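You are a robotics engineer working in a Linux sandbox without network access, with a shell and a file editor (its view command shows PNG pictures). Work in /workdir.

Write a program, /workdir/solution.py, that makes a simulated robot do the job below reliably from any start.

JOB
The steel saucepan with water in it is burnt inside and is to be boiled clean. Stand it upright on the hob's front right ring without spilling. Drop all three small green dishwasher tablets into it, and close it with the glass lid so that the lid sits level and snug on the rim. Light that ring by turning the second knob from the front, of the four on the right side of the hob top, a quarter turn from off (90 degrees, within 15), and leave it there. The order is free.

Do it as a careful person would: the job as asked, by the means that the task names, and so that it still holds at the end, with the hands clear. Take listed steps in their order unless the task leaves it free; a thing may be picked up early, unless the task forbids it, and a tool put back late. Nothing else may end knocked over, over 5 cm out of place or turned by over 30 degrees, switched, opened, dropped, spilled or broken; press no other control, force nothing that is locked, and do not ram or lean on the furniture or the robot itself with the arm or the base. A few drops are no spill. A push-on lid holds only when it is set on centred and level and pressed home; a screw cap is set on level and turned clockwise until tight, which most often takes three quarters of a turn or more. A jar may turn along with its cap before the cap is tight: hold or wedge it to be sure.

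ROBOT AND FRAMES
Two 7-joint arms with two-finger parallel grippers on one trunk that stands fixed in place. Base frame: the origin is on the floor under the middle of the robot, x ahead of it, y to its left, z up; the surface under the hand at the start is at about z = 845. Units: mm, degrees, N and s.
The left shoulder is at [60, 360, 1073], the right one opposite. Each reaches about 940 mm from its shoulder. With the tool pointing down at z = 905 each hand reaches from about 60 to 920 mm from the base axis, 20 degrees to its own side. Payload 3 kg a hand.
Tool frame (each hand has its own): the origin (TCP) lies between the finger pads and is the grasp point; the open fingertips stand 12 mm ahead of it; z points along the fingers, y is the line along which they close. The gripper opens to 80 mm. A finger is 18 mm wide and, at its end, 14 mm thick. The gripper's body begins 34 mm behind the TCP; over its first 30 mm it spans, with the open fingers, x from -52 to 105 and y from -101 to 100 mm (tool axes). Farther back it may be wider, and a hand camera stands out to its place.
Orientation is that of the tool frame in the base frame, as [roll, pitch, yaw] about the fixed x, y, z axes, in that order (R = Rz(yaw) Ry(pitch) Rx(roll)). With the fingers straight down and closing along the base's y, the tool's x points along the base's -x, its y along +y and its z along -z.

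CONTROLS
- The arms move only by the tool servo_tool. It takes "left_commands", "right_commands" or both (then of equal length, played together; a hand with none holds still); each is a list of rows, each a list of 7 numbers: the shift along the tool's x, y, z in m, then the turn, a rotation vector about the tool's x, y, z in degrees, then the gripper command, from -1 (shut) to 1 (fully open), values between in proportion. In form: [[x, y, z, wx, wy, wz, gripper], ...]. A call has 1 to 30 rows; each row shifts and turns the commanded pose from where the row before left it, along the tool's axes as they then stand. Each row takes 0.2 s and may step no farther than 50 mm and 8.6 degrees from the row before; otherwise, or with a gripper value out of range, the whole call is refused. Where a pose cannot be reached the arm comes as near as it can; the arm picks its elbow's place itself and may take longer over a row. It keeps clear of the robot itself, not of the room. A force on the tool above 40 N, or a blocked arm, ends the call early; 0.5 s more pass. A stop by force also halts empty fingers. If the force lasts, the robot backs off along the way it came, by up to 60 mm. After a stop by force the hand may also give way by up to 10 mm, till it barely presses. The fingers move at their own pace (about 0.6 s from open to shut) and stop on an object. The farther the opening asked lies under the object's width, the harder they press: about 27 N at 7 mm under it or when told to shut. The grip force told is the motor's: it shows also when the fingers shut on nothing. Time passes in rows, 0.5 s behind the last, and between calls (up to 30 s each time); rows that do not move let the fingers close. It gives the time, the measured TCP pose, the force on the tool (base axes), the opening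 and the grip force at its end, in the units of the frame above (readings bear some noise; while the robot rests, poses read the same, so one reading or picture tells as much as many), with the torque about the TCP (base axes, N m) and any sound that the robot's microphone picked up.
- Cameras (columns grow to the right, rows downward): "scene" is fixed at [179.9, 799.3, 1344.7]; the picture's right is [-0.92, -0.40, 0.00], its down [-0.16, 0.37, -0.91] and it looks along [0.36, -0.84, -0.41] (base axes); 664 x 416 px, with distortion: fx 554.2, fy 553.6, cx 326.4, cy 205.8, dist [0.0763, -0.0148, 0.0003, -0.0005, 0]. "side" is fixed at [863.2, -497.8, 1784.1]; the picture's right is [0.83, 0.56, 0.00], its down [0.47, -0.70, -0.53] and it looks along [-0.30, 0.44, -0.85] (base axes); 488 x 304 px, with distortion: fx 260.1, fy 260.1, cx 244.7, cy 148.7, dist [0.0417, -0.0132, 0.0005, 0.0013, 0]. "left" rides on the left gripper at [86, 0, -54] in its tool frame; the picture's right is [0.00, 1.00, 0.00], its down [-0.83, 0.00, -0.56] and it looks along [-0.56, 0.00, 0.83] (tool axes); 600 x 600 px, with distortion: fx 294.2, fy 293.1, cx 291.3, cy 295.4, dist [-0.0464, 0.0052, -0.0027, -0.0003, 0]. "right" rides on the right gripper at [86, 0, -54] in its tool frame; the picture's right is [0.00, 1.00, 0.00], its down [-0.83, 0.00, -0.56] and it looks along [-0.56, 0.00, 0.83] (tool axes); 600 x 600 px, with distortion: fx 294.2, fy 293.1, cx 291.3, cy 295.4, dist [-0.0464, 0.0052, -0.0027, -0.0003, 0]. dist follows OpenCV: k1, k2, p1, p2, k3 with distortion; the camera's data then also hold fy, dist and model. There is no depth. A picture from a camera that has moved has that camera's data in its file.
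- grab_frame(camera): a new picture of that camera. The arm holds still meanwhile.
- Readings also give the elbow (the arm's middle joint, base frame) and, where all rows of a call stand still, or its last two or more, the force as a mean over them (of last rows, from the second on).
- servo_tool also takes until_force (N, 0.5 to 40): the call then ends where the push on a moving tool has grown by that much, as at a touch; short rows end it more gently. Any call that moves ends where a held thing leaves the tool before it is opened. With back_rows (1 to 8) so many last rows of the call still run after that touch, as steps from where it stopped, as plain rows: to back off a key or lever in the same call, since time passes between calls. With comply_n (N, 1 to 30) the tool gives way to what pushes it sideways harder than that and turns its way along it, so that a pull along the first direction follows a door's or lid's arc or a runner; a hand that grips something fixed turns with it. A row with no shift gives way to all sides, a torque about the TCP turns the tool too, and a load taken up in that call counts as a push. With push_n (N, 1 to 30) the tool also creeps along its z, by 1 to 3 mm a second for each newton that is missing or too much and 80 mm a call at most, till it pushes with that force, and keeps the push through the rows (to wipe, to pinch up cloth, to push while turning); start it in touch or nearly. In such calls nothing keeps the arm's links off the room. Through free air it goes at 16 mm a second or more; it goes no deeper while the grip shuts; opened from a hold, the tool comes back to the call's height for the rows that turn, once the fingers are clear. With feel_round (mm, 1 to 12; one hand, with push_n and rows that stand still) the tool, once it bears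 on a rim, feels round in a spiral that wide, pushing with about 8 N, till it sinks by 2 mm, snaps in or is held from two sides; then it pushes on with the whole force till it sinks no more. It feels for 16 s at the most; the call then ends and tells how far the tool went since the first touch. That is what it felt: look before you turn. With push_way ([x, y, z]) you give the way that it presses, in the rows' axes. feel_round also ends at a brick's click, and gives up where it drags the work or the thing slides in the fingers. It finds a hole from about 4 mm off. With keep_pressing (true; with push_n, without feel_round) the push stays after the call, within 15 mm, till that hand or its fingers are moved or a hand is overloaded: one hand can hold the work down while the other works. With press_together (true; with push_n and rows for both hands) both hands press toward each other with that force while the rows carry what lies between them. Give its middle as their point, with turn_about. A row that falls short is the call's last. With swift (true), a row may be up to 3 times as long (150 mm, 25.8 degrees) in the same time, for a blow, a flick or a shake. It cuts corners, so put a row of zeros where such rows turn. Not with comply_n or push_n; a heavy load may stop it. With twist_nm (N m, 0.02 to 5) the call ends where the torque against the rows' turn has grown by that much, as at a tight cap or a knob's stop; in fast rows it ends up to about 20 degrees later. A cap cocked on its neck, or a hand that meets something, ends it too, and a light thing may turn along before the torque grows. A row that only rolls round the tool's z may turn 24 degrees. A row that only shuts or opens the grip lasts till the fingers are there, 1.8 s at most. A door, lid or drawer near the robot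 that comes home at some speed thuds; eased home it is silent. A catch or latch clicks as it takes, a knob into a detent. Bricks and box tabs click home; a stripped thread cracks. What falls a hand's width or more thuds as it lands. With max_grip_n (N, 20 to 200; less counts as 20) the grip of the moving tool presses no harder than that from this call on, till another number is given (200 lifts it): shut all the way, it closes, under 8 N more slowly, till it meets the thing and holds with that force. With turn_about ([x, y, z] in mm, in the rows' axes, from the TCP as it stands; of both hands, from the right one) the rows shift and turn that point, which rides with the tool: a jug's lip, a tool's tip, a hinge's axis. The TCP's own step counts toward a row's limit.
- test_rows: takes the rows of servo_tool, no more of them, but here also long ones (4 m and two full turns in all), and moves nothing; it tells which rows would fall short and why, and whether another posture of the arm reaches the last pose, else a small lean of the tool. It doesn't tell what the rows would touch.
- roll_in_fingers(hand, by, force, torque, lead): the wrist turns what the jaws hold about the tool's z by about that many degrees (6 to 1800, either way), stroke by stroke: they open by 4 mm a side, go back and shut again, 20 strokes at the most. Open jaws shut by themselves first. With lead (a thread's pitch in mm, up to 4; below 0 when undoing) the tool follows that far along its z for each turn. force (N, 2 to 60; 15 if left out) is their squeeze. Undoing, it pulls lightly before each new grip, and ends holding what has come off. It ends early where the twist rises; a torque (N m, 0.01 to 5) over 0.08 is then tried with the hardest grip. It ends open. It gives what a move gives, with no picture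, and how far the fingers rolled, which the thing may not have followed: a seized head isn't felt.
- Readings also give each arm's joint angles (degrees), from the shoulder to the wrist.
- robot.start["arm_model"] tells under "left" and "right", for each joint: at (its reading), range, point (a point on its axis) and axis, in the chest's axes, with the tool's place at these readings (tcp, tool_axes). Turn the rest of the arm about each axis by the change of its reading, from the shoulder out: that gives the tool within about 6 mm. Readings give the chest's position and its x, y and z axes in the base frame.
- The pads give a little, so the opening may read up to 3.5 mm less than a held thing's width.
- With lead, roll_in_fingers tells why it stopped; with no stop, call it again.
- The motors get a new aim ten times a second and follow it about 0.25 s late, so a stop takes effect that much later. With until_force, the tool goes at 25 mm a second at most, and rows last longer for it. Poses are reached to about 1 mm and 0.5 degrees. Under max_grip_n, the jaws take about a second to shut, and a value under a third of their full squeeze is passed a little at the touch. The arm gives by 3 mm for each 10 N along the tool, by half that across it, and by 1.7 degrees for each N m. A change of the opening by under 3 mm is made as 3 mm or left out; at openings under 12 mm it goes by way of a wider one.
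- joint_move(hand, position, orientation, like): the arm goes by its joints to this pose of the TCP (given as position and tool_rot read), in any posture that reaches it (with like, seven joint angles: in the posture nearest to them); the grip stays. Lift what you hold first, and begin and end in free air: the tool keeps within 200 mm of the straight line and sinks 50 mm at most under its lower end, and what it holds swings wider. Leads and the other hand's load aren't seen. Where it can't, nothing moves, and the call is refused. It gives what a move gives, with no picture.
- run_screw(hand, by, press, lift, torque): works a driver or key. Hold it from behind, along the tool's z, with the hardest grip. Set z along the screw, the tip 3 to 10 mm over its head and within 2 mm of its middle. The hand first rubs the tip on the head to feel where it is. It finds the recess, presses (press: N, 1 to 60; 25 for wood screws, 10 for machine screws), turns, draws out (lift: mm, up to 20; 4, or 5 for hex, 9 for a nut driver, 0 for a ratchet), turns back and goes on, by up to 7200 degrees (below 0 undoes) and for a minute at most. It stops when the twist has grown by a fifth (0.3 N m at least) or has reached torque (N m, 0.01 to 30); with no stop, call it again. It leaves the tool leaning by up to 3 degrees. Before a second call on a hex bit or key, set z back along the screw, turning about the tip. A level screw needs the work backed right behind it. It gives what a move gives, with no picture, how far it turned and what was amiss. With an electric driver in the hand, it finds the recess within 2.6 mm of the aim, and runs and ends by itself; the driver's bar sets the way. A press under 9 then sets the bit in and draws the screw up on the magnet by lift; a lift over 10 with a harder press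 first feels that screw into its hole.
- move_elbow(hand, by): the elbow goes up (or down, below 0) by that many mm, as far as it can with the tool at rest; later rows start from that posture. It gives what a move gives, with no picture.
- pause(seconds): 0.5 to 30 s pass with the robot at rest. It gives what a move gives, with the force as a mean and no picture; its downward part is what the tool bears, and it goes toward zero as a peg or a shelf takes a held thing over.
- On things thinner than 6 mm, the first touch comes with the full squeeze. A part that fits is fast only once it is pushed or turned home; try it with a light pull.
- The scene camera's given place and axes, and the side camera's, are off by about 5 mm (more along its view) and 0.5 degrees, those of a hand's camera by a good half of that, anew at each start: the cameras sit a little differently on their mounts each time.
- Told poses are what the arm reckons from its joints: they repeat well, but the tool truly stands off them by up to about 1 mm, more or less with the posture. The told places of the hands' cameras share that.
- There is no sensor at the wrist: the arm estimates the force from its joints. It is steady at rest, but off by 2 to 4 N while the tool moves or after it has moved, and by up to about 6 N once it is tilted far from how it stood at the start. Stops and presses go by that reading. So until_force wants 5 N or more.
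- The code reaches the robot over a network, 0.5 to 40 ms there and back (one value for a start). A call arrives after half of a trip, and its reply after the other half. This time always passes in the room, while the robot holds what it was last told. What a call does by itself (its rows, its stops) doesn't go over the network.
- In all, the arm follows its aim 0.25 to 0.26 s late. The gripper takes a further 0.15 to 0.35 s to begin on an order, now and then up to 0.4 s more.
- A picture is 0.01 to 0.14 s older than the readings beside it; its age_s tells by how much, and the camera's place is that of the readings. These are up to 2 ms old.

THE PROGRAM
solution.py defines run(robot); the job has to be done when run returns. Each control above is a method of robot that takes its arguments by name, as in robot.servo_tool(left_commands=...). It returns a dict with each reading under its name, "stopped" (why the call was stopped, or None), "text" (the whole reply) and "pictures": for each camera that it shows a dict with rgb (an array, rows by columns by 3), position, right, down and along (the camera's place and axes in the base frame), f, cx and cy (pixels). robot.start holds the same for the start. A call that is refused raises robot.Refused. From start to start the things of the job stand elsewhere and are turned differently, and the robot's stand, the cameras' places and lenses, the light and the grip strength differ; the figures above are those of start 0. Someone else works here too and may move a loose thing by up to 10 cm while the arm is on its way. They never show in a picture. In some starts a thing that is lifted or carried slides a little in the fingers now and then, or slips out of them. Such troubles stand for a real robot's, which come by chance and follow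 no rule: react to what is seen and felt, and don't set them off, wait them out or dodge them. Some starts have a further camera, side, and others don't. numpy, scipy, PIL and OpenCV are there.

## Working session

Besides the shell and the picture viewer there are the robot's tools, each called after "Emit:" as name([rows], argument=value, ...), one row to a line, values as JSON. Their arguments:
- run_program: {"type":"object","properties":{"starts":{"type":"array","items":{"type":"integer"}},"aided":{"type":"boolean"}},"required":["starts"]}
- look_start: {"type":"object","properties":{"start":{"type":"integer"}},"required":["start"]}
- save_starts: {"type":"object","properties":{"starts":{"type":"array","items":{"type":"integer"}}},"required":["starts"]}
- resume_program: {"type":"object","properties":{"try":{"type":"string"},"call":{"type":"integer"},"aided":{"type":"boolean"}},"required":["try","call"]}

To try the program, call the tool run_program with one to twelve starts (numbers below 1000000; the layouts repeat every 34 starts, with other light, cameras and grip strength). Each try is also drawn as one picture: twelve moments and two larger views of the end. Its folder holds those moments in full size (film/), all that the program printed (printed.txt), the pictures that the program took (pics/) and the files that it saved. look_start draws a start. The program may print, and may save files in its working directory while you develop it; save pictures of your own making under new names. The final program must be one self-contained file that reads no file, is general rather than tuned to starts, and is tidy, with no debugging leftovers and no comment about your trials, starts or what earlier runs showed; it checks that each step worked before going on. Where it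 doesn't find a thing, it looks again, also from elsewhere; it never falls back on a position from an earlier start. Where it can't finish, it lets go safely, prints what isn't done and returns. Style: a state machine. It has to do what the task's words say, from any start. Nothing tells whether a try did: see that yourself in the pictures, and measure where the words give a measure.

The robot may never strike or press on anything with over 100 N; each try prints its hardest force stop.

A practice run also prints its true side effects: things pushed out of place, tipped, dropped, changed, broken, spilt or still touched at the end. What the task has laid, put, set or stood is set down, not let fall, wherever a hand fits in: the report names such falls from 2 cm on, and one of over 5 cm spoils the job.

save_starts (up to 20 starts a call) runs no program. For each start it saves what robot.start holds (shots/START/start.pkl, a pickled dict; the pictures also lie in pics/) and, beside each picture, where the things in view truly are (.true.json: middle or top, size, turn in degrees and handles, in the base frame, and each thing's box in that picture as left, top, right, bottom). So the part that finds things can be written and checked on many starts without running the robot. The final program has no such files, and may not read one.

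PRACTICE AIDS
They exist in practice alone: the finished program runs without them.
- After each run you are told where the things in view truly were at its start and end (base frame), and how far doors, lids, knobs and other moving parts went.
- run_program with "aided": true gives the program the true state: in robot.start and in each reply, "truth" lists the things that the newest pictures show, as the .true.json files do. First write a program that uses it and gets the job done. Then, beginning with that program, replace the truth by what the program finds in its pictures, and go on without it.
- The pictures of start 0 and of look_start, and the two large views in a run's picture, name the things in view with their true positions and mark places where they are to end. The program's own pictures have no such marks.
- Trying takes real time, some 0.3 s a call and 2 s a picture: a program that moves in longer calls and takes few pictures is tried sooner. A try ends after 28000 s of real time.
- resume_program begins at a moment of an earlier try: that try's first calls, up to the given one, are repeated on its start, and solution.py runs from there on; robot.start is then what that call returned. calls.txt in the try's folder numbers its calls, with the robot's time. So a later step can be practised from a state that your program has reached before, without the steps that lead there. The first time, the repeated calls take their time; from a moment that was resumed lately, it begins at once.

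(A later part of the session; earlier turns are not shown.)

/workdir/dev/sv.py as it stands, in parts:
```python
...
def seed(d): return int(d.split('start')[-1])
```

```bash
cd /workdir; sed -n 940,1382p solution.py
```

```text
        cell = tuple(indices[k] for indices, k in zip(around, best))
        way.append(Pan(pans.rim[cell], pans.yaw[cell]))
    return way


def longest_stroke(hand, way):
    """The hand's poses along as much of the way as its wrist allows in one grip."""
    def stroke(turn):
        poses = []
        for pan in way:
            pose = sliding_grip(pan, turn)
            if not hand.reaches(pose) or (poses and abs(hand.turn(poses[-1], pose)) > 30):
                break
            poses.append(pose)
        return poses
    return max(stroke(180), stroke(0), key=len)


def plan_carry(scene, goal):
    """The pan's lowest way to its goal, in front of the lid's knob: if a hand loses it, it has not far to fall."""
    pan, grid = scene.pan, scene.grid
    share = np.linspace(0, 1, int(gap_xy(pan.rim, goal.rim) / 14) + 3)
    ramp = 7 * abs(np.subtract(*np.indices((len(share), len(share)))))
    foot = ring_kernel(0, PAN_WALL_R + 18, grid.step)[0] > 0
    under = cv2.dilate(np.minimum(scene.heights(), 80), foot.astype(np.uint8))
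    under[ndimage.distance_transform_edt(~scene.floor(), sampling=grid.step) < 55] = 80
    line, arch = pan.rim + np.outer(share, goal.rim - pan.rim), np.outer(np.sin(np.pi * share), unit(scene.hob.yaw))
    ways = []
    for bow in range(0, 161, 10):
        rims = line - bow * arch
        rims[:, 2] = WORKTOP + (grid.read(under, rims) - ramp).max(1) + CARRY_CLEAR + PAN_H
        ways.append((rims[:, 2].max() + bow / 15, rims))
    rims = min(ways, key=lambda way: way[0])[1]
    return [pan, *map(Pan, rims, pan.yaw + share * wrap(goal.yaw - pan.yaw)), goal]


# ----------------------------------------------------------- state machine

class Job:
    """Each state is a method that does one step, checks it and returns the next state."""

    MAX_STEPS, MAX_TROUBLES = 90, 8

    def __init__(self, robot):
        self.arms = Arms(robot)
        self.scene = None
        self.surveys = self.searches = 0
        self.cramped = []                   # places of tablets that no hand fits round while the pan stands as it does
        self.tried = []                     # the poses in which a hand has gone for a tablet
        self.knob_off = None                # the way the knob's mark points at off
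        self.lid_tries = 0
        self.in_pan = 0
        self.lit = self.on_ring = self.closed = False

    def run(self):
        state, troubles = self.survey, Counter()
        for _ in range(self.MAX_STEPS):
            try:
                state = state()
            except (Trouble, ValueError) as trouble:    # a ValueError is a fit that had nothing to go by
                print(f"{state.__name__}: {trouble}")
                troubles[state.__name__] += 1
                if troubles[state.__name__] == self.MAX_TROUBLES:
                    break
                state = self.recover
            if state is None:
                break
        self.finish()

    # ---- looking and choosing

    def look_at_hob(self, rim):
        self.arms.right.park()
        return self.arms.left.look_at(rim, -75, 215, -20)

    def look_round(self):
        """Pictures of the whole worktop, each time from somewhat other places."""
        left, right = self.arms.hands
        shift = 45 * unit(140.0 * self.surveys) * (self.surveys > 0) + WORKTOP * UP
        self.surveys += 1
        views = [self.look_at_hob(self.scene.hob.ring + PAN_H * UP)] if self.scene else []
        for hand, looks in ((left, [(570, 290, 0, 385, -10), (540, 20, 45, 330, -20), (580, 60, -125, 360, -10)]),
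                            (right, [(430, -110, 0, 385, -20), (450, -430, 15, 385, -20),
                                     (650, -480, 90, 385, -10), (650, -230, 150, 385, -10)])):
            self.arms.other(hand).park()
            views += [hand.look_at(shift + [x, y, 0], yaw, height, lean) for x, y, yaw, height, lean in looks]
        return views

    def survey(self):
        """Find all things of the job and map the worktop round them."""
        views, old = self.look_round(), self.scene
        if old is None:
            calibrate(views, [hand.camera for hand in self.arms.hands], WORKTOP)
        hob = old.hob if old else find_hob(views)
        if hob is None:
            raise Trouble("the hob is not to be seen")
        lid = find_lid(views, [(at_height(hob.knobs[1], WORKTOP + LID_REST) + 150 * unit(hob.yaw - 90), 260)])
        if lid is None and self.on_ring:
            return self.search_lid
        if lid is None and old is None:
            raise Trouble("the lid is not to be seen")
        pan = find_pan(views, hob.ring)
        if pan is None:
            raise Trouble("the saucepan is not to be seen")
        scene = self.scene = Scene(hob, pan, old.lid if lid is None else lid, old.trivet if old else lid)
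        for view in views:
            scene.add_view(view)
        shown = count_in_pan(min(views, key=lambda view: gap_xy(view.position, pan.rim)), pan)
        for green in (True, False):
            if green or shown + len(scene.tablets) < 3:
                scene.add_tablets(views, hob.ring + 450 * unit(hob.yaw - 95), 480, green)
        self.in_pan = int(np.clip(3 - len(scene.tablets), 0, max(shown, self.in_pan)))
        self.cramped, self.on_ring = [], False
        self.arms.cruise = CRUISE_HIGH if scene.pan_on_hob else CRUISE_LOW
        return self.check_pan if scene.pan_on_hob else self.choose

    def look_at_pan(self, hand, yaw):
        """Measure the pan anew, following it if it was moved."""
        scene = self.scene
        for turn in (0, 45, -45):
            view = hand.look_at(scene.pan.on_handle(70), yaw + turn, WORKTOP + 385 - scene.pan.rim[2])
            rim = find_rim(view, scene.pan.rim, 130)
            if rim is None:
                continue
            way, plain = find_handle(view, rim, scene.pan.yaw if scene.pan_on_hob else None)
            moved = gap_xy(rim, scene.pan.rim) > 40 or abs(wrap(way - scene.pan.yaw)) > 25
            scene.pan = Pan(rim, way if plain > 0.2 else scene.pan.yaw)
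            if plain > 0.2 and not moved:
                return view
        raise Trouble("the saucepan is not where it stood")

    def look_at_lid(self):
        """Measure the lid anew, following it if it was moved."""
        scene, hand = self.scene, self.arms.left
        self.arms.right.park()
        for _ in range(3):
            view = hand.look_at(scene.lid, plan_lid_grasp(scene, hand).yaw, 230, -15)
            lid = find_lid([view], [(scene.lid, 130)])
            if lid is None:
                break
            moved, scene.lid = gap_xy(lid, scene.lid) > 40, lid
            if not moved:
                return
        raise Trouble("the lid is not where it lay")

    @property
    def free_tablets(self):
        return [t for t in self.scene.tablets if all(gap_xy(t.top, place) > 20 for place in self.cramped)]

    def choose(self):
        scene = self.scene
        if self.in_pan < 3 and scene.tablets:
            return self.fetch_tablet if self.free_tablets else self.slide_pan
        if self.in_pan < 3 and self.searches < 3:
            self.searches += 1
            return self.survey
        if not scene.pan_on_hob and not can_lift(self.arms, scene.pan):
            return self.slide_pan
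        if not self.lit:
            return self.light_ring
        if not self.on_ring:
            return self.carry_pan
        return None if self.closed else self.fetch_lid

    # ---- tablets

    def fetch_tablet(self):
        scene, arms = self.scene, self.arms
        tablet = max(self.free_tablets, key=lambda t: (t.green, gap_xy(t.top, scene.pan.rim)))
        grasp = plan_tablet_grasp(scene, arms.hands, tablet, self.in_pan, self.tried)
        hand, yaw = (grasp.hand, grasp.pose.yaw) if grasp else (arms.left if scene.pan_on_hob else arms.right, 0.0)
        arms.other(hand).park()
        view = hand.look_at(tablet.top, yaw, arms.cruise + 70 - tablet.top[2], -15)
        scene.tablets.remove(tablet)
        scene.add_view(view)
        sightings = (t for green, reach in ((True, 130), (False, 25))
                     for t in scene.add_tablets([view], tablet.top, reach, green))
        seen = next((t for t in sightings if gap_xy(t.top, tablet.top) < 25), None)
        if seen is None:
            return self.choose
        grasp = plan_tablet_grasp(scene, [hand], seen, self.in_pan, self.tried)
        if grasp is None:
            self.cramped.append(seen.top)
            return self.choose
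        self.tried.append(grasp.pose)
        hand.straddle(grasp.pose, grasp.opening)
        hand.close_on("tablet", *TABLET_GRIP)
        hand.took_from = grasp.pose
        scene.tablets.remove(seen)
        hand.move(grasp.pose.raised(30), step=15)
        hand.check_grip("tablet", *TABLET_GRIP)
        return self.drop_tablet

    def drop_tablet(self):
        scene = self.scene
        hand = next(hand for hand in self.arms.hands if hand.took_from)
        poses = [pose for pose in drop_poses(scene.pan, self.in_pan) if hand.reaches(pose.raised(70))]
        if not poses:
            raise Trouble(f"the {hand.side} hand does not reach into the pan")
        drop = min(poses, key=lambda pose: abs(hand.turn(hand.pose, pose)))
        hand.travel(drop.raised(75))
        rim = find_rim(hand.look(), scene.pan.rim, 30, 0.33)
        if rim is None or gap_xy(rim, scene.pan.rim) > 9:
            before = scene.pan
            self.look_at_pan(hand, drop.yaw)
            drop.position += scene.pan.rim - before.rim
            hand.travel(drop.raised(75))
        hand.move(drop.raised(35))
        hand.lower(drop)
        hand.check_grip("tablet", *TABLET_GRIP)
        hand.let_go(12)
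        self.in_pan += 1
        hand.move(drop.raised(75))
        return self.choose if self.in_pan < 3 else self.check_tablets

    def check_tablets(self):
        """Count them in the pan; where some do not show there, make sure that none lies outside."""
        hand = self.arms.left if self.scene.pan_on_hob else self.arms.right
        self.arms.other(hand).park()
        view = self.look_at_pan(hand, hand.pose.yaw)
        if not self.scene.pan_on_hob:
            self.scene.add_view(view)
        return self.choose if count_in_pan(view, self.scene.pan) >= 3 else self.survey

    # ---- pan

    def slide_pan(self):
        """Slide and turn the pan by its handle to where both hands reach it, clear of any tablet."""
        scene, hand = self.scene, self.arms.right
        if scene.pan_on_hob:
            raise Trouble("no hand fits round the tablets that are left")
        self.arms.left.park()
        scene.add_view(self.look_at_pan(hand, scene.pan.yaw + 180))
        way = plan_slide(scene, self.arms)
        stroke = longest_stroke(hand, way)
        if len(stroke) < 2:
            raise Trouble("sliding the pan does not help")
        hand.straddle(stroke[0], 56)
        hand.close_on("pan's handle", 21)
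        if hand.move(*stroke[1:], step=8, touch=20):
            raise Trouble("the pan met something")
        hand.check_grip("pan's handle", 21)
        hand.let_go(35)
        hand.move(hand.pose.raised(60))
        scene.pan, self.cramped = way[len(stroke) - 1], []
        self.look_at_pan(hand, hand.pose.yaw)
        return self.choose

    def carry_pan(self):
        """Both hands carry the pan, low over the worktop, to the ring."""
        scene, arms = self.scene, self.arms
        left, right = arms.hands
        if not scene.pan_on_hob:
            self.look_at_lid()
        viewer = left if scene.pan_on_hob else right
        arms.other(viewer).park()
        self.look_at_pan(viewer, scene.pan.yaw + 180)
        if not can_lift(arms, scene.pan):
            return self.slide_pan
        goal = Pan(scene.hob.ring + PAN_H * UP, scene.hob.yaw - 125)
        way = [lifting_grips(arms, pan) for pan in plan_carry(scene, goal)]
        left.park()
        right.straddle(way[0][right], 56)
        left.straddle(way[0][left], 40)
        left.close_on("pan's rim", 6, 4)
        right.close_on("pan's handle", 23)
        arms.cruise = CRUISE_HIGH
        wall, middle = left.gap, (len(way) + 1) // 2
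        try:
            for leg, step in ((way[1:2], 5), (way[2:middle], 21), (way[middle:-1], 21)):
                arms.carry(leg, step)
                left.check_grip("pan's wall", wall, 1.5)     # the gap widens where the pan has slid down to its lip
                right.check_grip("pan's handle", 23)
            if not arms.set_down(way[-1]):
                raise Trouble("the pan does not bear on the hob")
        except Trouble:
            self.save_pan(way)
            raise
        scene.pan = goal
        left.let_go(34)
        right.let_go(32)
        arms.move({hand: [hand.pose.raised(110)] for hand in arms.hands})
        return self.check_pan

    def save_pan(self, way):
        """Take the pan to an end of its way; a hand that is left alone with it draws it rather than pushes it."""
        left, right = self.arms.hands
        here = 1 + np.argmin([gap_xy(grips[left].position, left.pose.position) for grips in way[1:-1]])
        onward_from = 0.55 if not right.holds else 0.8 if not left.holds else 0.9
        rest = way[here:] if here > onward_from * len(way) else way[here::-1]
        with suppress(Trouble):
            self.arms.carry(rest[:-1], step=21)
        self.arms.set_down(rest[-1], touch=12)

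    def check_pan(self):
        """Measure the rim from straight above, which is also what the lid needs."""
        scene = self.scene
        rim = find_rim(self.look_at_hob(scene.pan.rim), scene.pan.rim, 110)
        if rim is None:
            raise Trouble("the saucepan does not show on the hob")
        scene.pan.rim = rim
        self.on_ring = gap_xy(rim, scene.hob.ring) < 15
        return self.choose

    # ---- knob

    def turn_knob(self, angle):
        """Bring the second knob to this angle from off, reading its mark before and after."""
        hand, top = self.arms.left, self.scene.hob.knobs[1]
        self.arms.right.park()
        for attempt in range(4):
            knob = read_knob(hand.look_at(top, self.scene.hob.yaw - 60 + 30 * attempt, 190, -20), top)
            if knob is None:
                continue
            middle, mark = knob
            if self.knob_off is None:
                self.knob_off = mark
            missing = wrap(self.knob_off + angle - mark)
            if abs(missing) < 5:
                return
            grip = Pose(at_height(middle, WORKTOP + 35), mark + 180)
            hand.straddle(grip, 32)
            hand.set_fingers(15)
            hand.close_on("knob", 11, 4)
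            hand.move(replace(hand.pose, yaw=grip.yaw + missing), step=30)
            hand.let_go()
            hand.move(hand.pose.raised(60))
        raise Trouble("the knob does not stand as it should")

    def light_ring(self):
        self.turn_knob(90)
        self.lit = True
        return self.choose

    # ---- lid

    def search_lid(self):
        """It is not on the worktop: look for it on the hob and on the pan."""
        scene, hand = self.scene, self.arms.left
        self.arms.right.park()
        on_pan, on_hob = scene.pan.rim + 2 * LID_SEAT * UP, (scene.hob.ring + scene.hob.knobs[1]) / 2 + 20 * UP
        views = [hand.look_at(place, yaw, WORKTOP + 385 - place[2], lean)
                 for place in (on_pan, on_hob) for yaw, lean in ((-60, -20), (0, -10))]
        lid = find_lid(views, [(on_pan, 130), (on_hob, 300)])
        if lid is None:
            raise Trouble("the lid is not to be seen")
        scene.lid = lid
        return self.fetch_lid

    def fetch_lid(self):
        """Find the lid's knob, then, from just over it, how high and how level the lid lies."""
        scene, hand = self.scene, self.arms.left
        self.look_at_lid()
        hand.travel(plan_lid_grasp(scene, hand).raised(55))
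        found = find_band(hand.look(), scene.lid + LID_GRIP * UP, loosely=True)
        if found is None:
            return self.fetch_lid
        band, normal = found
        scene.lid = band + LID_GRIP * (normal - UP)
        grasp = plan_lid_grasp(scene, hand)
        hand.opening = 70.0
        hand.move(grasp.raised(45))
        hand.lower(grasp)
        hand.close_on("lid's knob", 2 * LID_KNOB_R)
        hand.took_from = replace(grasp, position=scene.trivet + LID_GRIP * UP)
        hand.move(grasp.raised(30), step=15)
        return self.place_lid

    def place_lid(self):
        """See how the lid hangs in the fingers and, through its glass, the rim; then lower it level into that."""
        scene, hand = self.scene, self.arms.left
        yaw = -75.0 + 40 * (self.lid_tries % 3)
        self.lid_tries += 1
        hand.travel(Pose(scene.pan.rim + 145 * UP - 45 * unit(yaw), yaw, hand.took_from.lean))
        hand.check_grip("lid's knob", 2 * LID_KNOB_R)
        view = hand.look()
        held, rim = find_band(view, hand.pose.position), find_rim(view, scene.pan.rim, 20, 0.45)
        if held is None or rim is None:
            raise Trouble("the lid or the rim under it does not show")
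        band, normal = held
        scene.pan.rim = (rim + scene.pan.rim) / 2 if gap_xy(rim, scene.pan.rim) < 3 else rim
        level = Rotation.from_rotvec(np.cross(normal, UP)).as_matrix()
        pose = Pose.of(scene.pan.rim + LID_SEAT * UP + level @ (hand.pose.position - band), level @ hand.axes)
        hand.move(pose.raised(40), pose.raised(12), step=20)
        hand.check_grip("lid's knob", 2 * LID_KNOB_R)
        if not hand.move(pose.raised(-10), step=4, touch=7):
            raise Trouble("the lid does not come to bear on the rim")
        hand.let_go(30)
        scene.lid = scene.pan.rim + LID_SEAT * UP
        return self.check_lid

    def check_lid(self):
        """A lid that has not dropped into the rim lies aslant."""
        scene, hand = self.scene, self.arms.left
        found = find_band(hand.look(), hand.pose.position)
        if found is not None:
            scene.lid, normal = found
            self.closed = tilt(normal) < 1.5 and abs(scene.lid[2] - scene.pan.rim[2] - LID_SEAT) < 4
        hand.move(hand.pose.raised(60))
        return self.choose

    # ---- endings

    def free_hands(self):
        """Put back whatever is held, and take the hands up."""
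        for hand in self.arms.hands:
            place, hand.took_from = hand.took_from, None
            try:
                if place and hand.holds:
                    above = place.raised(110)
                    hand.move(hand.pose.no_lower_than(above.position[2]), above, place.raised(25), step=16)
                    self.arms.set_down({hand: place})
            finally:
                if hand.opening == 0:
                    hand.let_go(30)
        for hand in self.arms.hands:
            with suppress(OutOfReach):
                hand.move(hand.pose.no_lower_than(self.arms.cruise))

    def recover(self):
        self.free_hands()
        for hand in self.arms.hands:
            hand.park()
        return self.survey

    def finish(self):
        try:
            self.free_hands()
            if self.knob_off is not None and not self.scene.pan_on_hob:
                self.lit = False
                self.turn_knob(0)
            for hand in self.arms.hands:
                hand.park()
        except Trouble as trouble:
            print(f"finish: {trouble}")
        steps = {"three tablets in the pan": self.in_pan >= 3, "pan on the ring": self.on_ring,
                 "ring lit": self.lit, "lid on": self.closed}
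        missing = [step for step, done in steps.items() if not done]
        print("Not done: " + ", ".join(missing) if missing else "The job is done.")


def run(robot):
    Job(robot).run()
```

```bash
cd /workdir; ls; ls runs 2>/dev/null | tail -5; python3 - <<'E'
import random,glob,re
used=set(int(m.group(1)) for p in glob.glob('/workdir/**/start*',recursive=True) for m in [re.search(r'start(\d+)$',p)] if m)
random.seed()
last=[475833,198497,175947,307516,86163,383340,349330,924282,685509,666626,17356]
seen={s%34 for s in last}
out=[]
while len(out)<23:
    s=random.randrange(1000,1000000)
    if s in used or s%34 in seen: continue
    seen.add(s%34); out.append(s)
    if len(seen)==34: break
print(len(used), out[:12], out[12:])
E
```

```text
__pycache__
dev
pics
runs
shots
solution.py
start0
summ.py
031_start475833
031_start666626
031_start685509
031_start86163
031_start924282
1 [503767, 425308, 546197, 93355, 968235, 413560, 316093, 676978, 650297, 545528, 552067, 591628] [986316, 508550, 79594, 507873, 899478, 789261, 862897, 430640, 178085, 551656, 355639]
```

```bash
cd /workdir; for s in 503767 425308 546197 93355 968235 413560 316093 676978 650297 545528 552067 591628 986316 508550 79594 507873 899478 789261 862897 430640 178085 551656 355639; do ls -d runs/*_start$s shots/$s 2>/dev/null; done; echo checked; cat summ.py | head -40; ls dev
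```

```text
checked
import json,glob,pickle,os,numpy as np
def truth(s):
    d={}
    for f in glob.glob(f'shots/{s}/pics/*.true.json'):
        for t in json.load(open(f))['things']:
            d[(t['name'],tuple(t.get('centre',t.get('top'))))]=t
    return list(d.values())
if __name__=='__main__':
  names=set()
  for s in range(34):
    st=pickle.load(open(f'shots/{s}/start.pkl','rb'))
    T=truth(s)
    names|={t['name'] for t in T}
    g=lambda n:[t for t in T if t['name']==n]
    p=g('saucepan')[0]; a=np.radians(p['yaw']); c=np.array(p['centre'][:2])-83*np.array([np.cos(a),np.sin(a)])
    r=g('front right ring')[0]['top']
    print(s,len(st['pictures']),'ring',r[:2],'pan',c.round().tolist(),p['yaw'],'lid',(np.array(g('saucepan lid')[0]['centre'])-r)[:2].tolist(),'tabs',[[int(v) for v in t['centre'][:2]] for t in g('dishwasher tablet')], np.round(st['pictures']['scene']['position']).astype(int).tolist())
  print(names)
bak1
build.sh
cal008.pkl
cp.py
dbg.py
dv.py
e1.py
e2.py
e3.py
e4.py
e5.py
e6.py
e7.py
e8.py
e9.py
ed.py
ends.py
f1.py
f2.py
f3.py
gaps.py
h1.py
h2.pkl
h2.py
h3.pkl
h3.py
h4.py
h5.py
kn.py
mc.py
mkfault.py
mkscenes.py
mont.py
mv.py
p1_head.py
p2_view.py
p3_find.py
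p4_arms.py
p5_plan.py
p6_job.py
pc.py
scenes.pkl
st.py
sv.py
sv12.pkl
sv14.pkl
sv19.pkl
sv2.pkl
sv25.pkl
sv9.pkl
t.py
t2.py
vis0.py
xlib.py
```

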